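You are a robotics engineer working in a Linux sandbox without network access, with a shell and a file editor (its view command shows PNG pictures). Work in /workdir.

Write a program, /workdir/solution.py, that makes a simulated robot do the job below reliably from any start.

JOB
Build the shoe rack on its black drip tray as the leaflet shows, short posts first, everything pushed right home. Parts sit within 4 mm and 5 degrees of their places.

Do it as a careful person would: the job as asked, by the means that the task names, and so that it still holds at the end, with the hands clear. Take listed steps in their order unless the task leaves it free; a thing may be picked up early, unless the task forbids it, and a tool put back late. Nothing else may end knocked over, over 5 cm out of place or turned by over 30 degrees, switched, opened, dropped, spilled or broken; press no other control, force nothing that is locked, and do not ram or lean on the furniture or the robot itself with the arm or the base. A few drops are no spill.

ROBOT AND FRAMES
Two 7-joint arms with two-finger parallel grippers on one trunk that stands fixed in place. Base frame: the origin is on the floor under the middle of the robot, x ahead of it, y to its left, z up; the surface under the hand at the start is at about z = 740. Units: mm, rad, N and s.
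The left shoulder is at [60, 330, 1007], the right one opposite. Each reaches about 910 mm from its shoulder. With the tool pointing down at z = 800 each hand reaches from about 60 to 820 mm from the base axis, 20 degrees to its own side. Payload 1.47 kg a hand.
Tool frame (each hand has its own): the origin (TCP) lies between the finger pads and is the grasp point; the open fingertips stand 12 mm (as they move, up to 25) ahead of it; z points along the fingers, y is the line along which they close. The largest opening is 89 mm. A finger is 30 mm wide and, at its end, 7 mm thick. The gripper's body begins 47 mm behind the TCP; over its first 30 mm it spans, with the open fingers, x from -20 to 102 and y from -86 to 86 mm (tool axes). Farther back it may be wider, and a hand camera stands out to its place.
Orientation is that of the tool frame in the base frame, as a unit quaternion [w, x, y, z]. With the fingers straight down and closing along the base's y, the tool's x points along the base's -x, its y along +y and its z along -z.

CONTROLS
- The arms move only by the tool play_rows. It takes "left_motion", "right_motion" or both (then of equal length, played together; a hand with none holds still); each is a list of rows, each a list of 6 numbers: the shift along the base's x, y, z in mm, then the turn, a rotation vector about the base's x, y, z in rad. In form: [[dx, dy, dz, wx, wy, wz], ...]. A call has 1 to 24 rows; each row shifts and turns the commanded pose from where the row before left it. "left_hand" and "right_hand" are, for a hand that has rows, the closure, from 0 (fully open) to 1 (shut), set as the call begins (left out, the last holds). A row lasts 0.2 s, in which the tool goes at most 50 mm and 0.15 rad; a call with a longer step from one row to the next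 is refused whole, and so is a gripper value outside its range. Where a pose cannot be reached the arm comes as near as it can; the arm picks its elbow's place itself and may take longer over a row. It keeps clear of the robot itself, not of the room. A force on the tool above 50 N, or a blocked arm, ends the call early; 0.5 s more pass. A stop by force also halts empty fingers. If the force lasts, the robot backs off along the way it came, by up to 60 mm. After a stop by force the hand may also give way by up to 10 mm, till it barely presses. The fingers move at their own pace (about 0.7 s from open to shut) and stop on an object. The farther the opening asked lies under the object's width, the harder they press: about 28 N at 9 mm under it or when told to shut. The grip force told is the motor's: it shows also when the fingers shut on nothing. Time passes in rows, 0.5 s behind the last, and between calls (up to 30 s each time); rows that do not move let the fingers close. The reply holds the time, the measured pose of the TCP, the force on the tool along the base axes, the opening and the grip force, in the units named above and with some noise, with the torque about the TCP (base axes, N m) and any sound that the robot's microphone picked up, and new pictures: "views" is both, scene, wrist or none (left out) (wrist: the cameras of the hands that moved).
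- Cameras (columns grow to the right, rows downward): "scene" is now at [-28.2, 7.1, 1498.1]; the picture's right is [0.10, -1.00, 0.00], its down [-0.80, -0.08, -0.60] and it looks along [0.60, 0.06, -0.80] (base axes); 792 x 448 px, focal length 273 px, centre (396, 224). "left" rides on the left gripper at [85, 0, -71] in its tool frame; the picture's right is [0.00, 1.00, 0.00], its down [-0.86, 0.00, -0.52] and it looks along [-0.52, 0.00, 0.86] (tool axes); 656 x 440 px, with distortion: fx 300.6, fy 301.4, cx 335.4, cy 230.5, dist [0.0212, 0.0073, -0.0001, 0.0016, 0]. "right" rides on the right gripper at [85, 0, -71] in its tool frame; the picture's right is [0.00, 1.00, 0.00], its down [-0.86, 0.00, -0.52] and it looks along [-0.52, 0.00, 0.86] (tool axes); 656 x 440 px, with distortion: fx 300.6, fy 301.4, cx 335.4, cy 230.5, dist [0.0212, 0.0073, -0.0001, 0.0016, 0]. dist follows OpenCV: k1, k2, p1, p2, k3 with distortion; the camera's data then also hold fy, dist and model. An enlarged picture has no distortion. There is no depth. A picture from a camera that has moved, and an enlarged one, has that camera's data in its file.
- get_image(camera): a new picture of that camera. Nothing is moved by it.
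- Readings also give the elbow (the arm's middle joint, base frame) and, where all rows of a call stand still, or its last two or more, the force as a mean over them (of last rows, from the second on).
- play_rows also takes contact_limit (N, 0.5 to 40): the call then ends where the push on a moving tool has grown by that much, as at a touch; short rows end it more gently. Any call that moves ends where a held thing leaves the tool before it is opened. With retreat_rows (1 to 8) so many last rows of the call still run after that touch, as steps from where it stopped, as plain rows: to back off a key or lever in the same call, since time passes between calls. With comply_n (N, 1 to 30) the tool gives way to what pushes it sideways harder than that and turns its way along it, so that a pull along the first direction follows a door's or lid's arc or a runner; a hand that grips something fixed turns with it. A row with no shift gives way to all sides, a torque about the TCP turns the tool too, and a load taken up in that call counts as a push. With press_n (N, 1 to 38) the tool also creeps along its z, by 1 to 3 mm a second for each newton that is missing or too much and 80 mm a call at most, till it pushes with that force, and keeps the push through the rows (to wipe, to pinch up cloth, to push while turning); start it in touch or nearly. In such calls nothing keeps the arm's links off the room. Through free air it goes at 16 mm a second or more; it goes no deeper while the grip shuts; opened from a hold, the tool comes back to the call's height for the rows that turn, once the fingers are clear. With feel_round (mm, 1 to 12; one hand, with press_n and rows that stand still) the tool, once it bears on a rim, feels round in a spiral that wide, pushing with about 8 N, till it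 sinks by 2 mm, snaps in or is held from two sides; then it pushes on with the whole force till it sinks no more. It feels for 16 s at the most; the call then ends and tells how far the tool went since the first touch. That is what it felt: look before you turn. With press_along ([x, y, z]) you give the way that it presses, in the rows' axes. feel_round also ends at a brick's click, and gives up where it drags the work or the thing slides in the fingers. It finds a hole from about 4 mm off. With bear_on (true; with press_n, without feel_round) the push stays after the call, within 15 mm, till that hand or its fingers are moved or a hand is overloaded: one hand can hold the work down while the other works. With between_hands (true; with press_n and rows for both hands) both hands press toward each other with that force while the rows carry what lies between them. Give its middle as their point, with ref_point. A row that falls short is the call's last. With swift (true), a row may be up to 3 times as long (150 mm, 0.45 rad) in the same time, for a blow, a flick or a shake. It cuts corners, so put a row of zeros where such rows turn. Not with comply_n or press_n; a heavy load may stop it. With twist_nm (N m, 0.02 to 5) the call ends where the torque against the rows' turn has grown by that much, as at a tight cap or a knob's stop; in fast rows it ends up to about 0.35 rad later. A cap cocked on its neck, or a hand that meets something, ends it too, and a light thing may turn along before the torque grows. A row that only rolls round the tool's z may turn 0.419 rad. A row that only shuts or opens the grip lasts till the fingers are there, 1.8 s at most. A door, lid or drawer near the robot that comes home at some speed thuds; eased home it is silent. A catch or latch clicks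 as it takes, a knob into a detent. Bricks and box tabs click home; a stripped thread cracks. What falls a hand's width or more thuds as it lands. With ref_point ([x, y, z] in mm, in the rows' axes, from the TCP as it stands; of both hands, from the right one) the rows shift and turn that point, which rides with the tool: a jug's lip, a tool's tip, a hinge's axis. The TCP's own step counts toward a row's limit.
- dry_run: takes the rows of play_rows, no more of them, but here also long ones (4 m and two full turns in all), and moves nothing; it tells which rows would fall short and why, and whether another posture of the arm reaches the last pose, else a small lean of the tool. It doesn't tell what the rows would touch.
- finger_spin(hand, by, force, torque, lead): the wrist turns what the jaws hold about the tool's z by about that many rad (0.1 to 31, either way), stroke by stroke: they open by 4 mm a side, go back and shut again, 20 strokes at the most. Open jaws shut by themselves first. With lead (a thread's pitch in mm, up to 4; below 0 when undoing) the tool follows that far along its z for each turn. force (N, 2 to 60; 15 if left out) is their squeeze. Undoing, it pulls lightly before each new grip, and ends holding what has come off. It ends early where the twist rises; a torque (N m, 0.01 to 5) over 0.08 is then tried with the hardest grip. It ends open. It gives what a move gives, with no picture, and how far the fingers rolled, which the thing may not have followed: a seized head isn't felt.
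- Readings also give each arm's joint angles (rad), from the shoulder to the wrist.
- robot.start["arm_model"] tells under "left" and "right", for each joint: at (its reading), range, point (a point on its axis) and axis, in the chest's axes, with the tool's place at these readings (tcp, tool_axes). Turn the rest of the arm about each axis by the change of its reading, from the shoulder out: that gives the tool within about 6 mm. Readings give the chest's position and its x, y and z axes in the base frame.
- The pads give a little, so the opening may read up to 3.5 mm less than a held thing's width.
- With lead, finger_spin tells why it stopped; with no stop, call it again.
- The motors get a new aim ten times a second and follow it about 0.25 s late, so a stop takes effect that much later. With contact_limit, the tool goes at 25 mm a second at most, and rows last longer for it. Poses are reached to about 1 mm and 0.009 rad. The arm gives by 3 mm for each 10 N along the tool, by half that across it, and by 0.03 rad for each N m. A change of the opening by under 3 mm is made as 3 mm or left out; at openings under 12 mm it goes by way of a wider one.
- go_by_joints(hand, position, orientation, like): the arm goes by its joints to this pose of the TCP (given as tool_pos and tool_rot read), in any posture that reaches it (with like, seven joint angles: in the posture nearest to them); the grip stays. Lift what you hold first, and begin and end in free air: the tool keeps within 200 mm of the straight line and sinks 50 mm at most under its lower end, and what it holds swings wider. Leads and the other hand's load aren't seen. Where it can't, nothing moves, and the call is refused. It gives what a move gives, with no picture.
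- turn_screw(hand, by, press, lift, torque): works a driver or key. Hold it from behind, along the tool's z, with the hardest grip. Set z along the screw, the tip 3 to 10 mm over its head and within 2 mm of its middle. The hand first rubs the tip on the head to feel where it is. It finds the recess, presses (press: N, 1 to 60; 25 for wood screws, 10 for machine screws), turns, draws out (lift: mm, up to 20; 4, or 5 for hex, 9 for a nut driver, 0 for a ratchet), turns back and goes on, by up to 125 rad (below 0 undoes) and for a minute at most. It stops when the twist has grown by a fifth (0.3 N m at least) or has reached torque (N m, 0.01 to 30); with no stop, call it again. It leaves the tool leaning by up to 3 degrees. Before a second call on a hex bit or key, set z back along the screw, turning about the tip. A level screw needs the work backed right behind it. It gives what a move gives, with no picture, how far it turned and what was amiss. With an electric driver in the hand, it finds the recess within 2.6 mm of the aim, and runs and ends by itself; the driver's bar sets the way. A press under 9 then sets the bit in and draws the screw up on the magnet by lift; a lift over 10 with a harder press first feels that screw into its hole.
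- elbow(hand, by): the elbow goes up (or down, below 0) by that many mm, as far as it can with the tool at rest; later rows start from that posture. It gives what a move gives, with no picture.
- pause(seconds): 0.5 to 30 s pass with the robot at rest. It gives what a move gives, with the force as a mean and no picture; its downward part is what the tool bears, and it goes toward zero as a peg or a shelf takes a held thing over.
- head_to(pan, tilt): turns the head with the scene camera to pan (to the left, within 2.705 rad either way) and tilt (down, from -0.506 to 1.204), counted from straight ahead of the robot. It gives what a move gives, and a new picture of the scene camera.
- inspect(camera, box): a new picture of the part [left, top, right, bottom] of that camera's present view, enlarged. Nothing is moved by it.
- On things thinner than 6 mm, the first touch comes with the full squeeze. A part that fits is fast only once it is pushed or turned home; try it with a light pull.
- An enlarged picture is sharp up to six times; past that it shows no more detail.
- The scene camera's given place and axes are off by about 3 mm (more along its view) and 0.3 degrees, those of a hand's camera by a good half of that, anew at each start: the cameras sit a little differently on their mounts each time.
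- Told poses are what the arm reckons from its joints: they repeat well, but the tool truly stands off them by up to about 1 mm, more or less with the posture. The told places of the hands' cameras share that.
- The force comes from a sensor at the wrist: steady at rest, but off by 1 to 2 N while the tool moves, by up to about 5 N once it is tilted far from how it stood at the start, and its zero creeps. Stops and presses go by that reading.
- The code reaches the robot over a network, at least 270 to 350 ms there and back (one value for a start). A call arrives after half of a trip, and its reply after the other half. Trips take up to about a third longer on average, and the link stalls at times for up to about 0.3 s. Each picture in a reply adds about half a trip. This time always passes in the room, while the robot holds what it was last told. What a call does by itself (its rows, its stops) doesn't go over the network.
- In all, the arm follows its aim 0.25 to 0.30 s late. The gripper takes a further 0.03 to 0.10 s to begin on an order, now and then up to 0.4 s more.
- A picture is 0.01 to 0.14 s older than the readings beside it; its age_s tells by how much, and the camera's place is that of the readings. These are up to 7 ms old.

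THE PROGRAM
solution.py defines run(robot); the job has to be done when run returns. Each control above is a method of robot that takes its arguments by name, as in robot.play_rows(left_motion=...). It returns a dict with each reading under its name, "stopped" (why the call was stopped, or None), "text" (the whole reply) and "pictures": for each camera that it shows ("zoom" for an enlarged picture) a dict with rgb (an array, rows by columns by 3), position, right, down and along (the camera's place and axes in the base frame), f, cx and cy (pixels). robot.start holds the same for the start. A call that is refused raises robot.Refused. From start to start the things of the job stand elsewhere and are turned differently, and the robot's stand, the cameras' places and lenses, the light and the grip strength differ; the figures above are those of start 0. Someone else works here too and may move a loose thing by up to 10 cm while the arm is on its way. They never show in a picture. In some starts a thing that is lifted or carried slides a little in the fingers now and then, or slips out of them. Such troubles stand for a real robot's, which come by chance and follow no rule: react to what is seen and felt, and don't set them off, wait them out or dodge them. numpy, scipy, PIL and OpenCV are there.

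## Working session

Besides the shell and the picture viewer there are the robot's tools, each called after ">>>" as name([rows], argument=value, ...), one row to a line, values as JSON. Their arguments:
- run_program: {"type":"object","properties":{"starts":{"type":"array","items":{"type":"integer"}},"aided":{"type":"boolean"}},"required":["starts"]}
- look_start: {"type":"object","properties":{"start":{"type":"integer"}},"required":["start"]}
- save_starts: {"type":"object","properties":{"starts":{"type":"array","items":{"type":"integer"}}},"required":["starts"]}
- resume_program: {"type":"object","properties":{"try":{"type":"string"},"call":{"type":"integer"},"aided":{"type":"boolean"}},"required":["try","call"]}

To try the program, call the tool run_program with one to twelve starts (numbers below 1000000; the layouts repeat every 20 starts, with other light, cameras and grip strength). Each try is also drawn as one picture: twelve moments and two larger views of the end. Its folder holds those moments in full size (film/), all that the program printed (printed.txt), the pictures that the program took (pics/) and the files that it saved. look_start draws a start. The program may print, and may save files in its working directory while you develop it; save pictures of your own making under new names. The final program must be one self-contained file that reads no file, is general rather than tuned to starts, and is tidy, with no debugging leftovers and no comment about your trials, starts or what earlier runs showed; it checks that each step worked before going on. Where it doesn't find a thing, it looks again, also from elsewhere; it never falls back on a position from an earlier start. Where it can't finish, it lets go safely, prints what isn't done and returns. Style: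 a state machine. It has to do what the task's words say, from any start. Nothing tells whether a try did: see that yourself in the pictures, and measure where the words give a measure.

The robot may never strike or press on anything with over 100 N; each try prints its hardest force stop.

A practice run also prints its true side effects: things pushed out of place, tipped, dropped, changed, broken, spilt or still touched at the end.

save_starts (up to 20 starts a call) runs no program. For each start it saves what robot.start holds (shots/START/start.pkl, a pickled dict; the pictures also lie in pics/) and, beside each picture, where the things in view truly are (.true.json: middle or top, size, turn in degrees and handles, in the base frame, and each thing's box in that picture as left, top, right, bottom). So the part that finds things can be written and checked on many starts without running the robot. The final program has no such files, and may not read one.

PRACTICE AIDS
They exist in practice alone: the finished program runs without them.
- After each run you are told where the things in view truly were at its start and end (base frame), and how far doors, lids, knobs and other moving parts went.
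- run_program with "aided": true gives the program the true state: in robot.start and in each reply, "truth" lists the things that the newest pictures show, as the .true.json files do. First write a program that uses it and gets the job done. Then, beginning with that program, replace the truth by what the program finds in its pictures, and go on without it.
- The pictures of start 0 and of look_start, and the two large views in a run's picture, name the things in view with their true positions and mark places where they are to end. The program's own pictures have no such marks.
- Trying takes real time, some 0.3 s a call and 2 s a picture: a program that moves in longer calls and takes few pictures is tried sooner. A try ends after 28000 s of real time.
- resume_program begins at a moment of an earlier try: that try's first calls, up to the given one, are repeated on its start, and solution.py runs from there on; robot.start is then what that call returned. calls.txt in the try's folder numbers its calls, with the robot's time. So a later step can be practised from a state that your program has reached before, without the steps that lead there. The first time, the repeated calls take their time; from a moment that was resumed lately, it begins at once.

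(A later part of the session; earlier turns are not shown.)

```bash
cd /workdir && ls -la . src runs && cat src/kin0.py src/expbase.py && cat dv.py mont.py
```

```text
.:
total 56
drwxr-xr-x  8 agent agent 4096 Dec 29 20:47 .
drwxr-xr-x 22 root  root  4096 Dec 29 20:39 ..
-rw-r--r--  1 agent agent 2080 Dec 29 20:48 dv.py
-rw-r--r--  1 agent agent  774 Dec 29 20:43 mont.py
drwxr-xr-x  2 agent agent 4096 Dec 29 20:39 pics
drwxr-xr-x 16 agent agent 4096 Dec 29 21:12 runs
drwxr-xr-x 22 agent agent 4096 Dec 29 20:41 shots
-rw-r--r--  1 agent agent 9182 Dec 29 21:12 solution.py
drwxr-xr-x  2 agent agent 4096 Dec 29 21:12 src
drwxr-xr-x  3 agent agent 4096 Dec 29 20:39 start0
drwxr-xr-x  2 agent agent 4096 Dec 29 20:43 tmp

runs:
total 64
drwxr-xr-x 16 agent agent 4096 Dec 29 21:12 .
drwxr-xr-x  8 agent agent 4096 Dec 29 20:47 ..
drwxr-xr-x  4 agent agent 4096 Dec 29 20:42 002_start0
drwxr-xr-x  4 agent agent 4096 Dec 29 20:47 003_start0
drwxr-xr-x  4 agent agent 4096 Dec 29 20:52 004_start0
drwxr-xr-x  4 agent agent 4096 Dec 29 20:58 005_start0
drwxr-xr-x  4 agent agent 4096 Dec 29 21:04 006_start0
drwxr-xr-x  4 agent agent 4096 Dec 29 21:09 007_start0
drwxr-xr-x  4 agent agent 4096 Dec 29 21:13 008_start100
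drwxr-xr-x  4 agent agent 4096 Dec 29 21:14 008_start120
drwxr-xr-x  4 agent agent 4096 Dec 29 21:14 008_start140
drwxr-xr-x  4 agent agent 4096 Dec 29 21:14 008_start160
drwxr-xr-x  4 agent agent 4096 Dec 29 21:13 008_start20
drwxr-xr-x  4 agent agent 4096 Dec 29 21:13 008_start40
drwxr-xr-x  4 agent agent 4096 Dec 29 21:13 008_start60
drwxr-xr-x  4 agent agent 4096 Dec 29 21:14 008_start80

src:
total 40
drwxr-xr-x 2 agent agent 4096 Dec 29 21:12 .
drwxr-xr-x 8 agent agent 4096 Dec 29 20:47 ..
-rw-r--r-- 1 agent agent 3205 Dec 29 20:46 exp1.py
-rw-r--r-- 1 agent agent 1315 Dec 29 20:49 exp2.py
-rw-r--r-- 1 agent agent 3591 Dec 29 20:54 exp3.py
-rw-r--r-- 1 agent agent 2454 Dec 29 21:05 exp4.py
-rw-r--r-- 1 agent agent 2148 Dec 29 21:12 exp5.py
-rw-r--r-- 1 agent agent 3015 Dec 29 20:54 expbase.py
-rw-r--r-- 1 agent agent 2334 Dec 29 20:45 kin0.py
-rw-r--r-- 1 agent agent 1685 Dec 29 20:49 start0.py
import numpy as np
from scipy.spatial.transform import Rotation as Rot
def unit(v):
    v=np.asarray(v,float); return v/np.linalg.norm(v,axis=-1,keepdims=True)
def rotv(w): return Rot.from_rotvec(w).as_matrix()
def rotz(a): return rotv([0,0,a])
def quat_R(q): return Rot.from_quat([q[1],q[2],q[3],q[0]]).as_matrix()
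def R_quat(R):
    q=Rot.from_matrix(R).as_quat(); return [float(q[3]),float(q[0]),float(q[1]),float(q[2])]
def tool_R(heading,tilt):
    c,s=np.cos(tilt),np.sin(tilt)
    return rotz(heading)@np.array([[c,0,s],[0,-1,0],[s,0,-c]])
class Arm:
    def __init__(self,start,side):
        m=start['arm_model'][side]
        C=np.array(start['chest axes']).T; c=np.array(start['chest position'])
        self.at=np.array(m['at']); self.lo,self.hi=np.array(m['range']).T
        self.point=np.array(m['point'])@C.T+c; self.axis=unit(np.array(m['axis'])@C.T)
        self.tcp=C@m['tcp']+c; self.R=Rot.from_matrix(C@np.array(m['tool_axes']).T).as_matrix()
    def fk(self,q):
        q=np.atleast_2d(q); n=len(q)
        R=np.tile(np.eye(3),(n,1,1)); t=np.zeros((n,3)); P=[];A=[]
        for i in range(7):
            P.append(R@self.point[i]+t); A.append(R@self.axis[i])
            r=rotv((q[:,i]-self.at[i])[:,None]*self.axis[i])
            R=R@r; t=P[-1]-R@self.point[i]
        return R@self.tcp+t,R@self.R,np.stack(P,1),np.stack(A,1)
    def ik(self,p,R,seed,rest=None,iters=60,margin=0.1):
        p=np.atleast_2d(p); R=R.reshape(-1,3,3); n=max(len(p),len(R))
        q=np.broadcast_to(seed,(n,7)).astype(float).copy()
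        for k in range(iters+1):
            t,Q,P,A=self.fk(q)
            e=np.hstack([(p-t)/300,Rot.from_matrix(R@Q.transpose(0,2,1)).as_rotvec()])
            if k==iters: break
            J=np.concatenate([np.cross(A,t[:,None]-P)/300,A],2).transpose(0,2,1)
            Ji=J.transpose(0,2,1)@np.linalg.inv(J@J.transpose(0,2,1)+1e-3*np.eye(6))
            z=np.zeros_like(q) if rest is None or k>iters-12 else 0.2*(rest-q)*np.array([1,1,1,0,.3,0,0])
            z+=np.maximum(self.lo+.35-q,0)*.5*(k<=iters-12)-np.maximum(q-self.hi+.35,0)*.5*(k<=iters-12)
            d=(Ji@(e-(J@z[...,None])[...,0])[...,None])[...,0]+z
            d*=np.minimum(1,0.4/(np.abs(d).max(1,keepdims=True)+1e-9))
            q=np.clip(q+d,self.lo+margin,self.hi-margin)
        return q,np.linalg.norm(e,axis=1)*300
import json,pickle
REST=np.array([1.7,-0.7,-1.3,2.0,-0.6,1.3,0.4])
D=np.radians
np.set_printoptions(precision=2,suppress=True,linewidth=160)
class X:
    def __init__(s,robot):
        s.cmd={h:(np.array(robot.start[h+'_tool_pos']),quat_R(robot.start[h+'_tool_rot'])) for h in ('left','right')}; s.robot=robot; s.r=robot.start; s.arms={h:Arm(START0,h) for h in('left','right')}
    def extra(s): return [l for l in s.r['text'].split('\n') if not l.startswith(('left_','right_','clock','chest','head','stops so far')) and 'joints allow' not in l]
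    def show(s,h,tag=''):
        r=s.r; print(tag,'t',r['clock'],*r[h+'_tool_pos'],'F',*r[h+'_force'],'T',*r[h+'_torque'],'g',r[h+'_finger_gap'],*s.extra())
    def pos(s,h): return np.array(s.r[h+'_tool_pos'])
    def goj(s,h,p,hd,tl,R=None,quiet=True):
        R=tool_R(D(hd),D(tl)) if R is None else R
        q,e=s.arms[h].ik(np.array(p,float),R,REST,REST)
        try: s.r=s.robot.go_by_joints(hand=h,position=list(map(float,p)),orientation=R_quat(R),like=[float(x) for x in q[0]])
        except s.robot.Refused as ex: print('REFUSED',ex)
        s.cmd[h]=(np.array(p,float),R)
        if not quiet: s.show(h,f'goj {h} {np.array(p)} {hd} {tl} e={e[0]:.1f}')
    def move(s,h,p,hd,tl,gap=None,R=None,step=40,quiet=True,**kw):
        R=tool_R(D(hd),D(tl)) if R is None else R
        d=np.array(p,float)-s.cmd[h][0]
        w=Rot.from_matrix(R@s.cmd[h][1].T).as_rotvec()
        n=min(24,int(max(np.linalg.norm(d)/step,np.linalg.norm(w)/0.14))+1)
        kw[h+'_motion']=[[*(d/n),*(w/n)]]*n
        if gap is not None: kw[h+'_hand']=float(np.clip(1-gap/89,0,1))
        s.r=s.robot.play_rows(**kw)
        s.cmd[h]=(np.array(p,float),R); s.rebase(h,kw)
        if not quiet or s.r['stopped'] or s.extra(): s.show(h,f'move {np.array(p)}')
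    def shift(s,h,d,n=1,still=0,**kw):
        kw[h+'_motion']=[[*(np.array(d,float)/n),0,0,0]]*n+[[0]*6]*still
        s.r=s.robot.play_rows(**kw); s.cmd[h]=(s.cmd[h][0]+d,s.cmd[h][1]); s.show(h,f'shift {d} c={s.cmd[h][0][2]:.1f}'); s.rebase(h,kw)
    def grip(s,h,gap):
        s.r=s.robot.play_rows(**{h+'_motion':[[0]*6],h+'_hand':float(np.clip(1-gap/89,0,1))}); s.show(h,'grip')
    def zoom(s,cam,P,z,tag):
        p=s.robot.get_image(camera=cam)['pictures'][cam]
        v=np.array(P)-p['position']; u=p['cx']+p['f']*(v@p['right'])/(v@p['along']); w=p['cy']+p['f']*(v@p['down'])/(v@p['along'])
        H,W=p['rgb'].shape[:2]
        a=int(np.clip(u-W/z/2,0,W-W/z)); b=int(np.clip(w-H/z/2,0,H-H/z))
        r=s.robot.inspect(camera=cam,box=[a,b,a+int(W/z),b+int(H/z)])
        pickle.dump((p,r['pictures']['zoom'],{k:v for k,v in s.r.items() if k!='pictures'}),open(tag+'.pkl','wb'))
    def truth(s,name):
        r=s.robot.get_image(camera='scene')
        print('TRUTH',*[' '.join(str(int(v)) for v in (*t['centre'],t['yaw'],t['tilt']))+';' for t in r.get('truth',[]) if name in t['name'] or 'tray' in t['name']])
    def rebase(s,h,kw):
        if s.r['stopped'] or 'press_n' in kw: s.cmd[h]=(s.pos(h),s.cmd[h][1])
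import pickle,cv2,numpy as np,sys
from mont import mont
def ld(run,tag): return pickle.load(open(f'{run}/{tag}.pkl','rb'))
def bgr(p): return np.ascontiguousarray(p['rgb'][:,:,::-1])
def proj(p,P):
    v=np.asarray(P,float)-p['position']; z=v@p['along']; x=v@p['right']/z; y=v@p['down']/z
    if p.get('dist') is not None:
        k1,k2,p1,p2,k3=p['dist']; r=x*x+y*y; g=1+r*(k1+r*(k2+r*k3))
        x,y=x*g+2*p1*x*y+p2*(r+2*x*x),y*g+p1*(r+2*y*y)+2*p2*x*y
    return np.stack([p['cx']+p['f']*x,p['cy']+p.get('fy',p['f'])*y],-1)
def ortho(p,c,u,v,w,h,s,grid=10):
    a,b=np.meshgrid((np.arange(int(w*s))-w*s/2)/s,(np.arange(int(h*s))-h*s/2)/s)
    P=np.array(c,float)+a[...,None]*np.array(u,float)+b[...,None]*np.array(v,float)
    m=proj(p,P).astype(np.float32)-0.5
    im=cv2.remap(bgr(p),m[...,0],m[...,1],cv2.INTER_CUBIC)
    if grid:
        o=im.copy()
        for k in range(-int(w/2/grid),int(w/2/grid)+1):
            x=int(round(w*s/2+k*grid*s)); cv2.line(o,(x,0),(x,o.shape[0]),(0,0,255) if k==0 else (255,255,255),1); 
            if k%2==0:cv2.putText(im,str(k*grid),(x+2,12),0,.4,(0,255,0),1);cv2.putText(o,str(k*grid),(x+2,12),0,.4,(0,255,0),1)
        for k in range(-int(h/2/grid),int(h/2/grid)+1):
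            y=int(round(h*s/2+k*grid*s)); cv2.line(o,(0,y),(o.shape[1],y),(0,0,255) if k==0 else (255,255,255),1)
            cv2.putText(im,str(k*grid),(2,y-2),0,.4,(0,255,0),1);cv2.putText(o,str(k*grid),(2,y-2),0,.4,(0,255,0),1)
        im=cv2.addWeighted(im,.7,o,.3,0)
    return im
def ray(p,uv):
    d=p['along']+p['right']*(uv[0]-p['cx'])/p['f']+p['down']*(uv[1]-p['cy'])/p.get('fy',p['f']); return d/np.linalg.norm(d)
def onz(p,uv,z):
    d=ray(p,uv); return p['position']+d*(z-p['position'][2])/d[2]
def tri(L):
    A=np.zeros((3,3));b=np.zeros(3)
    for p,uv in L:
        d=ray(p,uv);M=np.eye(3)-np.outer(d,d);A+=M;b+=M@p['position']
    return np.linalg.solve(A,b)
import json
def ldp(path):
    p=json.load(open(path[:-4]+'.json')); p={k:(np.array(v) if isinstance(v,list) else v) for k,v in p.items()}
    p['rgb']=cv2.imread(path)[:,:,::-1]; return p
import sys,cv2,numpy as np
def mont(files,out,cols=2,scale=1.0):
    ims=[cv2.imread(f) if isinstance(f,str) else f for f in files]
    H=max(i.shape[0] for i in ims);W=max(i.shape[1] for i in ims)
    o=[]
    for f,i in zip(files,ims):
        c=np.zeros((H,W,3),np.uint8);c[:i.shape[0],:i.shape[1]]=i
        if isinstance(f,str): cv2.putText(c,f.split('/')[-1][:-4],(4,14),0,.5,(0,0,255),1)
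        o.append(c)
    while len(o)%cols:o.append(np.zeros_like(o[0]))
    m=np.vstack([np.hstack(o[k:k+cols]) for k in range(0,len(o),cols)])
    if scale!=1:m=cv2.resize(m,None,fx=scale,fy=scale,interpolation=cv2.INTER_AREA if scale<1 else cv2.INTER_CUBIC)
    cv2.imwrite(out,m)
if __name__=='__main__':
    mont(sys.argv[4:],sys.argv[1],int(sys.argv[2]),float(sys.argv[3]))
```

```bash
cd /workdir && cat src/exp5.py; grep '!!' runs/008_*/printed.txt | head -30; for d in runs/008_*; do echo $d $(stat -c %y $d/printed.txt); done; cat src/start0.py | head -c 1500
```

```text
def run(robot):
    x=X(robot)
    last={'T':robot.start['truth']}
    def log(h,tag):
        T=x.r['truth']; out=[]
        for t in T:
            if not any(u['name']==t['name'] and np.linalg.norm(np.subtract(u['centre'],t['centre']))<2.5 for u in last['T']):
                d=np.array(t['centre'])-x.pos(h); R=quat_R(x.r[h+'_tool_rot'])
                if np.linalg.norm(d)<70: out.append(f"{t['name']} inhand {np.round(R.T@d).astype(int)} z{t['foot_top_z'][1]-t['foot_top_z'][0]:.0f} tilt{t['tilt']}")
                else: out.append(f"!!{t['name']} at {t['centre']} yaw{t['yaw']} tilt{t['tilt']} {t['foot_top_z']}")
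        last['T']=T
        print(tag,x.r['clock'],'g',x.r[h+'_finger_gap'],*out,*x.extra())
    def find(name,c):
        return min((t for t in x.r['truth'] if t['name']==name),key=lambda t:np.linalg.norm(np.subtract(t['centre'],c)))
    x.goj('right',[450,-330,1000],0,30); log('right','go')
    x.goj('left',[420,300,1020],0,10); log('left','go')
    for name,c,h in [('side rail',(535,351,762),'left'),('shelf tube',(570,-181,760),'right'),('short post',(368,46,775),'left'),('side rail',(494,492,762),'left'),('shelf tube',(578,-224,760),'right')]:
        for k in range(3):
            t=find(name,c); c=np.array(t['centre'])
            if name=='side rail': hd,tl,gap=(t['yaw']+180)%180-90,10,36; P=c+rotz(np.radians(t['yaw']))@[4.5,0,14]
            if name=='shelf tube': hd,tl,gap=(t['yaw']+90)%180-90,20,28; P=c+[-3,0,13]
            if name=='short post': hd,tl,gap=0,20,28; P=c+[-3,0,29]
            if k==0: x.move(h,[*P[:2],1000],hd,tl,gap=gap)
            x.move(h,P+[0,0,[120,60,0][k]],hd,tl,gap=gap,step=25); log(h,f'{name} approach{k}')
        x.grip(h,0)
        for j,(d,dh) in enumerate([((0,0,50),0),((0,0,120),0),((0,0,200),0),((60,0,200),40),((0,0,200),0),((0,0,45),0)]):
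            x.move(h,P+d,hd+dh,tl); log(h,f'carry{j}')
            if x.r[h+'_finger_gap']<8: break
        else:
            x.shift(h,[0,0,-46],n=10,contact_limit=3)
        x.grip(h,gap); log(h,'released')
        x.move(h,[*P[:2],1000],hd,tl); log(h,'up')
        if name=='short post': x.move(h,[450,400,1020],hd,tl)
runs/008_start100 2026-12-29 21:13:49.921706577 +0000
runs/008_start120 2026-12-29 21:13:54.902559070 +0000
runs/008_start140 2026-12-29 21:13:58.742404567 +0000
runs/008_start160 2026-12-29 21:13:58.410533909 +0000
runs/008_start20 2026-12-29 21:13:45.451312370 +0000
runs/008_start40 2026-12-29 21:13:41.322397097 +0000
runs/008_start60 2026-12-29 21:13:42.869480523 +0000
runs/008_start80 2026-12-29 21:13:55.329040005 +0000
START0={'arm_model': {'left': {'at': [0.6833, -0.27384, -0.2419, 2.00695, -0.06562, 1.40167, -2.68013], 'range': [[-3.05433, 3.05433], [-2.02458, 2.05949], [-3.05433, 3.05433], [-0.05236, 3.15905], [-3.05433, 3.05433], [-1.65806, 3.10669], [-3.05433, 3.05433]], 'point': [[60.0, 330.0, 0.0], [60.0, 330.0, 0.0], [-1.4, 380.0, 282.1], [44.6, 358.8, 295.9], [360.9, 207.3, 314.3], [360.9, 207.3, 314.3], [428.9, 173.5, 217.2]], 'axis': [[0.0, 0.0, -1.0], [0.6313, 0.7755, 0.0], [0.2097, -0.1707, -0.9628], [0.434, 0.8986, -0.0648], [-0.8827, 0.4385, 0.1689], [0.4449, 0.8956, -0.0002], [0.0006, -0.0001, 1.0]], 'slides': [False, False, False, False, False, False, False], 'tcp': [428.8, 173.6, 67.4], 'tool_axes': [[-1.0, -0.0004, 0.0006], [-0.0004, 1.0, 0.0001], [-0.0006, 0.0001, -1.0]]}, 'right': {'at': [1.3905, -0.60214, -0.83235, 2.19021, -0.44017, 1.40098, -2.40873], 'range': [[-3.05433, 3.05433], [-2.02458, 2.05949], [-3.05433, 3.05433], [-0.05236, 3.15905], [-3.05433, 3.05433], [-1.65806, 3.10669], [-3.05433, 3.05433]], 'point': [[60.0, -330.0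, 0.0], [60.0, -330.0, 0.0], [30.3, -493.3, 241.5], [73.7, -471.6, 261.5], [355.3, -262.1, 273.1], [355.3, -262.1, 273.1], [411.9, -211.3, 176.1]], 'axis': [[0.0, 0.0, 1.0], [-0.9838, 0.1793, 0.0], [-0.1015, -0.5572, 0.8242], [-0.5529, 0.7203, 0.4188], [0.7323, 0.6599, -0.1682], [-0.6696, 0.7427, -0.0013], [0.0015, -0.0004, -1.0]], 'slides': [False, False, False, False, False, False, False], 'tcp': [412.1, -211.3, 26.3], 'tool_axes': [[-1.0, 
```

```bash
cd /workdir && for s in 20 120; do echo == $s; cut -c1-170 runs/008_start$s/printed.txt | head -70; done; ls runs/008_start20; ls runs/003_start0 runs/004_start0 runs/005_start0
```

```text
== 20
go 4.6 g 88.7
go 9.7 g 88.7
side rail approach0 13.1 g 36.4
side rail approach1 14.6 g 36.4
side rail approach2 16.0 g 36.4
grip t 17.3 534.9 346.3 775.6 F -0.3 0.1 0.3 T -0.01 -0.02 -0.01 g 26.0
carry0 18.5 g 26.0 side rail inhand [-2 -4 14] z44 tilt0
carry1 19.8 g 26.0 side rail inhand [-2 -4 14] z44 tilt0
carry2 21.3 g 26.0 side rail inhand [-2 -5 14] z44 tilt0
carry3 23.1 g 26.0 side rail inhand [-2 -5 14] z45 tilt0
carry4 24.9 g 26.0 side rail inhand [-2 -5 13] z45 tilt0
carry5 26.6 g 26.0 side rail inhand [-2 -5 14] z45 tilt0
shift [0, 0, -46] c=775.0 t 29.5 535.4 346.2 775.8 F 0.0 0.1 0.9 T 0.03 -0.09 0.0 g 26.0
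grip t 30.7 534.8 346.3 774.7 F 0.2 0.1 0.2 T -0.01 0.05 -0.01 g 36.0
released 30.7 g 36.0 side rail inhand [-2 -5 13] z44 tilt0
up 32.8 g 36.0
shelf tube approach0 36.5 g 27.5
shelf tube approach1 37.9 g 27.5
shelf tube approach2 39.4 g 27.5
grip t 40.6 566.7 -181.3 772.4 F -0.1 -0.3 0.7 T -0.05 0.08 0.01 g 15.6
carry0 41.9 g 15.6 shelf tube inhand [-1  0 14] z19 tilt9
carry1 43.1 g 15.6 shelf tube inhand [ 0  0 13] z19 tilt9
carry2 44.6 g 15.6 shelf tube inhand [-1  1 13] z19 tilt9
carry3 46.6 g 15.6 shelf tube inhand [-1  0 13] z19 tilt9
carry4 48.4 g 15.6 shelf tube inhand [-1  0 14] z19 tilt9
carry5 50.1 g 15.6 shelf tube inhand [-1  1 13] z20 tilt9
shift [0, 0, -46] c=772.0 t 52.9 567.0 -181.2 772.3 F 0.9 -0.8 1.4 T -0.03 -0.05 -0.12 g 15.6
grip t 54.2 566.7 -181.1 771.5 F 0.0 0.0 0.0 T 0.01 0.01 0.01 g 27.5
released 54.2 g 27.5 shelf tube inhand [-1  1 12] z18 tilt9
up 56.2 g 27.5
short post approach0 60.5 g 28.1
short post approach1 62.0 g 28.1
short post approach2 63.5 g 28.1
grip t 64.7 365.4 45.9 803.8 F -0.3 0.0 0.3 T 0.01 0.0 -0.03 g 16.0
carry0 65.9 g 16.0 short post inhand [-7  0 27] z70 tilt0
carry1 67.2 g 16.0 short post inhand [-7 -1 28] z71 tilt0
carry2 68.6 g 16.0 short post inhand [-7  0 27] z70 tilt0
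carry3 70.5 g 16.0 short post inhand [-7  0 28] z70 tilt0
carry4 72.3 g 16.0 short post inhand [-7  0 29] z71 tilt0
carry5 74.0 g 16.0 short post inhand [-8  0 28] z70 tilt0
shift [0, 0, -46] c=803.0 t 77.1 365.3 45.9 803.5 F 0.0 0.0 0.4 T 0.0 0.03 -0.02 g 16.0 stopped in row 10 (left hand): the force on the tool changed by as much as was ask
grip t 78.4 365.3 45.9 803.5 F -0.1 0.0 0.2 T 0.01 0.01 -0.02 g 27.5
released 78.4 g 27.5 short post inhand [-7  0 28] z70 tilt0
up 80.3 g 27.5
side rail approach0 88.1 g 35.5
side rail approach1 89.5 g 35.5
side rail approach2 91.0 g 35.5
grip t 92.3 493.6 487.5 776.1 F -0.6 -0.3 1.2 T 0.05 0.12 0.02 g 26.0
carry0 93.6 g 26.0 side rail inhand [-3 -5 14] z44 tilt0
carry1 94.8 g 26.0 side rail inhand [-3 -5 14] z44 tilt0
carry2 96.3 g 26.0 side rail inhand [-3 -5 14] z44 tilt0
carry3 98.1 g 26.0 side rail inhand [-2 -4 14] z45 tilt0
carry4 100.0 g 26.0 side rail inhand [-3 -4 13] z45 tilt0
carry5 101.8 g 26.0 side rail inhand [-2 -4 14] z45 tilt0
shift [0, 0, -46] c=775.0 t 105.0 493.9 487.0 776.2 F -0.1 0.1 0.2 T 0.0 -0.03 -0.01 g 26.0 stopped in row 10 (left hand): the force on the tool changed by as much as was
grip t 106.2 493.8 487.1 776.2 F -0.2 0.0 0.2 T 0.01 -0.01 -0.01 g 36.0
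released 106.2 g 36.0 side rail inhand [-2 -5 14] z44 tilt0
up 109.1 g 36.0
shelf tube approach0 112.2 g 27.5
shelf tube approach1 113.8 g 27.5
shelf tube approach2 115.2 g 27.5
grip t 116.7 574.4 -223.0 772.6 F -0.1 -0.1 -0.2 T -0.02 -0.02 -0.03 g 15.6
carry0 117.9 g 15.6 shelf tube inhand [ 0 -1 13] z19 tilt10
carry1 119.4 g 15.6 shelf tube inhand [-1  0 14] z19 tilt10
carry2 120.8 g 15.6 shelf tube inhand [-1  0 14] z19 tilt10
carry3 122.7 g 15.6 shelf tube inhand [ 0 -1 13] z19 tilt10
carry4 124.5 g 15.6 shelf tube inhand [ 0  0 14] z19 tilt10
carry5 126.2 g 15.6 shelf tube inhand [-1  0 14] z19 tilt10
shift [0, 0, -46] c=772.0 t 129.3 575.1 -223.4 772.5 F -0.6 0.0 0.8 T -0.06 0.11 0.01 g 15.6 stopped in row 10 (right hand): the force on the tool changed by as much as w
grip t 130.6 575.0 -223.4 772.5 F -0.3 0.1 0.3 T -0.01 -0.03 0.0 g 27.5
== 120
go 4.6 g 88.8
go 9.5 g 88.8
side rail approach0 13.1 g 35.6
side rail approach1 14.6 g 35.6
side rail approach2 16.0 g 35.6
grip t 17.7 535.1 346.2 775.5 F -0.5 0.3 0.9 T -0.01 0.07 -0.02 g 26.0
carry0 18.9 g 26.0 side rail inhand [-2 -4 13] z44 tilt0
carry1 20.2 g 26.0 side rail inhand [-2 -5 14] z45 tilt0
carry2 21.6 g 26.0 side rail inhand [-2 -5 13] z44 tilt0
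carry3 23.5 g 26.0 side rail inhand [-2 -4 13] z45 tilt0
carry4 25.3 g 26.0 side rail inhand [-2 -4 13] z44 tilt0
carry5 27.0 g 26.0 side rail inhand [-2 -4 13] z45 tilt0
shift [0, 0, -46] c=775.0 t 30.0 535.3 346.3 775.6 F -0.5 0.3 2.1 T 0.04 -0.01 -0.01 g 26.0
grip t 31.2 535.1 346.5 774.6 F -0.3 0.0 0.2 T 0.0 -0.04 0.0 g 36.1
released 31.2 g 36.1 side rail inhand [-2 -5 12] z44 tilt0
up 33.3 g 36.1
shelf tube approach0 38.6 g 28.0
shelf tube approach1 40.0 g 28.0
shelf tube approach2 41.5 g 28.0
grip t 42.7 566.8 -181.6 772.8 F 0.8 -1.6 0.1 T -0.01 0.05 0.08 g 15.7
carry0 44.0 g 15.7 shelf tube inhand [-1 -1 13] z18 tilt9
carry1 45.4 g 15.7 shelf tube inhand [-1 -1 13] z18 tilt9
carry2 46.9 g 15.7 shelf tube inhand [-1 -1 13] z18 tilt9
carry3 48.9 g 15.7 shelf tube inhand [ 0 -1 13] z19 tilt9
carry4 50.8 g 15.7 shelf tube inhand [-2 -1 13] z19 tilt9
carry5 52.4 g 15.7 shelf tube inhand [-2 -2 13] z18 tilt9
shift [0, 0, -46] c=772.0 t 55.7 567.3 -181.3 772.8 F 0.2 -0.1 -0.1 T 0.02 -0.02 0.03 g 15.7 stopped in row 10 (right hand): the force on the tool changed by as much as w
grip t 56.9 567.3 -181.3 772.7 F 0.1 0.0 0.4 T -0.01 0.02 0.02 g 27.7
released 56.9 g 27.7 shelf tube inhand [-2 -1 13] z18 tilt9
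up 59.0 g 27.7
short post approach0 63.3 g 28.0
short post approach1 64.7 g 28.0
short post approach2 66.2 g 28.0
grip t 67.4 364.8 45.9 804.1 F -0.5 0.2 0.3 T -0.04 -0.04 -0.01 g 16.0
carry0 68.7 g 16.0 short post inhand [-7  0 29] z71 tilt1
carry1 69.9 g 16.0 short post inhand [-7  0 29] z70 tilt1
carry2 71.4 g 16.0 short post inhand [-7  0 28] z70 tilt0
carry3 73.2 g 15.7 short post inhand [-7  1 28] z70 tilt0
carry4 75.1 g 15.7 short post inhand [-7  1 28] z70 tilt0
carry5 76.8 g 15.7 short post inhand [-8  1 31] z70 tilt0
shift [0, 0, -46] c=803.0 t 79.8 365.7 45.2 806.6 F -0.5 0.7 -0.3 T -0.1 -0.08 -0.04 g 15.7 stopped in row 10 (left hand): the force on the tool changed by as much as was
grip t 81.0 364.7 45.2 806.7 F -0.5 0.4 0.1 T -0.06 -0.07 -0.02 g 27.7
released 81.0 g 27.7 short post inhand [-7  0 31] z70 tilt0
up 82.9 g 27.7
side rail approach0 89.2 g 35.6
side rail approach1 90.7 g 35.6
side rail approach2 92.1 g 35.6
grip t 93.6 493.0 488.0 776.3 F -0.2 0.0 0.1 T -0.03 -0.03 -0.01 g 26.0
carry0 94.8 g 26.0 side rail inhand [-2 -5 14] z44 tilt0
carry1 96.1 g 26.0 side rail inhand [-2 -4 14] z44 tilt0
carry2 97.5 g 26.0 side rail inhand [-3 -4 14] z44 tilt0
carry3 99.4 g 26.0 side rail inhand [-3 -4 14] z44 tilt0
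carry4 101.4 g 26.0 side rail inhand [-2 -5 14] z45 tilt0
carry5 103.0 g 26.0 side rail inhand [-2 -4 15] z45 tilt0
shift [0, 0, -46] c=775.0 t 105.9 493.8 488.0 776.3 F -0.3 0.0 1.4 T 0.06 -0.23 0.0 g 26.0
grip t 107.1 493.0 488.0 774.5 F -0.3 0.2 0.1 T -0.04 -0.03 -0.01 g 36.1
released 107.1 g 36.1 side rail inhand [-1 -4 12] z44 tilt0
up 109.3 g 36.1
shelf tube approach0 112.4 g 27.7
shelf tube approach1 114.0 g 27.7
shelf tube approach2 115.5 g 27.7
grip t 116.7 574.9 -222.1 773.8 F 0.8 -0.9 0.3 T 0.0 0.06 0.01 g 15.7
carry0 118.0 g 15.7 shelf tube inhand [-1 -1 14] z20 tilt11
carry1 119.2 g 15.7 shelf tube inhand [-2 -2 14] z19 tilt11
carry2 120.7 g 15.7 shelf tube inhand [-1 -1 14] z19 tilt11
carry3 122.5 g 15.7 shelf tube inhand [-1 -1 14] z21 tilt11
carry4 124.5 g 15.7 shelf tube inhand [-2 -1 15] z19 tilt11
carry5 126.1 g 15.7 shelf tube inhand [-2 -1 14] z20 tilt11
shift [0, 0, -46] c=772.0 t 129.3 575.9 -222.0 773.6 F 0.0 -0.3 1.1 T -0.01 0.07 0.04 g 15.7 stopped in row 10 (right hand): the force on the tool changed by as much as w
grip t 130.6 575.8 -222.0 773.6 F 0.0 -0.2 0.2 T 0.01 0.0 0.03 g 27.7
calls.txt
film
film.png
pics
printed.txt
solution.py
runs/003_start0:
calls.txt
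film
film.png
hand_x0.pkl
hand_x1.pkl
hand_x2.pkl
hand_y0.pkl
hand_y1.pkl
leaflet.pkl
pics
printed.txt
rail_sl.pkl
rail_sl2.pkl
rail_top.pkl
rails_hi.pkl
sock0.pkl
sock1.pkl
sock2.pkl
sock3.pkl
solution.py
tray_hi.pkl
tubes_hi.pkl

runs/004_start0:
calls.txt
film
film.png
held0.pkl
held1.pkl
held2.pkl
held3.pkl
over0.pkl
pics
pre0.pkl
pre3.pkl
printed.txt
solution.py

runs/005_start0:
calls.txt
film
film.png
held0.pkl
pics
printed.txt
rack1.pkl
rack2.pkl
rack3.pkl
railgrip.pkl
railover.pkl
solution.py
tube0.pkl
tube1.pkl
tubeover0.pkl
tubeover1.pkl
```

View /workdir/start0/pics/000_scene.png

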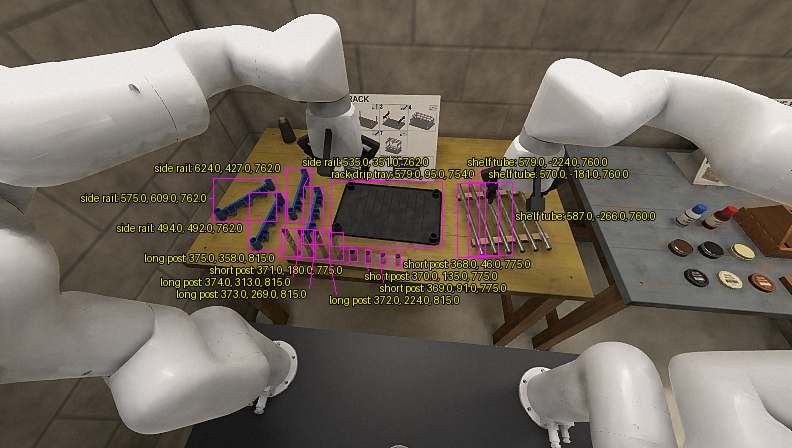

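```bash
cd /workdir && python3 - <<'E'
import json,glob,pickle,numpy as np
print(json.load(open('shots/0/pics/000_scene.true.json'))[0] if isinstance(json.load(open('shots/0/pics/000_scene.true.json')),list) else list(json.load(open('shots/0/pics/000_scene.true.json')).keys()))
L={}
for s in range(20):
    T=[]
    for f in glob.glob(f'shots/{s}/pics/*.true.json'):
        j=json.load(open(f)); j=j if isinstance(j,list) else j['things']
        for t in j:
            if not any(u['name']==t['name'] and np.linalg.norm(np.subtract(u['centre'],t['centre']))<3 for u in T): T.append(t)
    L[s]=T
    st=pickle.load(open(f'shots/{s}/start.pkl','rb'))
    g=lambda n:[(int(t['centre'][0]),int(t['centre'][1]),int(t['yaw'])) for t in T if n in t['name']]
    print(s,st['chest position'],'tray',g('tray'),'rails',g('rail'),'n',len(g('short')),len(g('long')),len(g('tube')))
pickle.dump(L,open('tmp/layouts.pkl','wb'))
print(set(t['name'] for T in L.values() for t in T))
E
```

```text
['time_s', 'things']
0 [-0.1, 0.1, 1006.8] tray [(579, 95, -92)] rails [(535, 351, -86), (624, 427, -86), (494, 492, -92), (575, 609, -128)] n 4 4 3
1 [0.0, 0.0, 1007.1] tray [(535, 3, -96)] rails [(489, 248, -85), (482, 309, -90), (457, 392, -92), (519, 459, 87)] n 4 4 3
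2 [0.0, -0.1, 1007.0] tray [(485, 169, -95)] rails [(482, 395, -90), (645, 456, -88), (437, 515, 90), (506, 643, -62)] n 4 4 3
3 [-0.0, -0.0, 1007.1] tray [(531, 7, -87)] rails [(515, 231, -91), (552, 316, -90), (551, 417, -91), (397, 478, 87)] n 4 4 3
4 [-0.0, -0.1, 1007.1] tray [(617, 64, -88)] rails [(608, 303, -88), (652, 369, -88), (551, 462, -101), (682, 586, -74)] n 4 4 3
5 [0.1, -0.0, 1006.8] tray [(687, 124, -91)] rails [(682, 346, -90), (686, 419, -88), (738, 505, -82), (739, 622, -76)] n 4 4 3
6 [-0.1, 0.1, 1007.0] tray [(592, 162, -90)] rails [(627, 393, -84), (599, 462, -88), (529, 548, -83), (476, 657, -79)] n 4 4 3
7 [0.0, -0.1, 1006.8] tray [(658, 167, -96)] rails [(625, 399, -87), (669, 461, -89), (684, 566, -79), (503, 706, 86)] n 4 4 3
8 [0.2, -0.1, 1006.9] tray [(635, 88, -91)] rails [(604, 322, -96), (588, 416, -92), (601, 475, -90), (546, 590, -127)] n 4 4 3
9 [-0.2, -0.0, 1007.0] tray [(645, 98, -94)] rails [(686, 338, 81), (671, 459, 79), (654, 645, -96), (672, 565, -88)] n 4 4 3
10 [-0.1, 0.1, 1007.0] tray [(675, 4, -89)] rails [(610, 226, -92), (637, 293, -89), (735, 381, -95), (519, 481, -88)] n 4 4 3
11 [-0.0, 0.1, 1007.0] tray [(590, 40, -88)] rails [(600, 276, -81), (591, 346, -90), (601, 449, -82), (676, 565, -102)] n 4 4 3
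12 [-0.0, 0.0, 1007.0] tray [(670, 11, -87)] rails [(655, 246, -86), (631, 314, -88), (631, 385, -87), (556, 513, -129)] n 4 4 3
13 [0.0, -0.1, 1007.0] tray [(530, 42, -88)] rails [(535, 333, -78), (566, 433, 92), (550, 574, 105), (489, 494, -90)] n 4 4 3
14 [0.2, 0.2, 1006.9] tray [(551, 53, -92)] rails [(575, 291, -95), (518, 362, -92), (493, 432, -94), (594, 553, -116)] n 4 4 3
15 [0.1, 0.1, 1007.3] tray [(582, 102, -89)] rails [(587, 343, -91), (595, 415, -89), (526, 474, -89), (522, 615, 51)] n 4 4 3
16 [-0.1, -0.1, 1007.0] tray [(586, 95, -88)] rails [(572, 339, -101), (516, 425, -89), (543, 497, -79), (477, 644, -113)] n 4 4 3
17 [0.1, 0.2, 1007.2] tray [(499, 63, -83)] rails [(487, 304, -90), (303, 508, 25), (510, 420, -67), (637, 547, 71)] n 4 4 3
18 [0.1, 0.0, 1007.0] tray [(610, 160, -97)] rails [(584, 403, -87), (582, 459, -90), (690, 554, -98), (601, 655, 78)] n 4 4 3
19 [-0.0, 0.0, 1006.9] tray [(554, 10, -77)] rails [(594, 397, -96), (618, 488, 103), (568, 257, 88), (352, 469, -179)] n 4 4 3
{'shelf tube', 'rack drip tray', 'long post', 'side rail', 'short post'}
```

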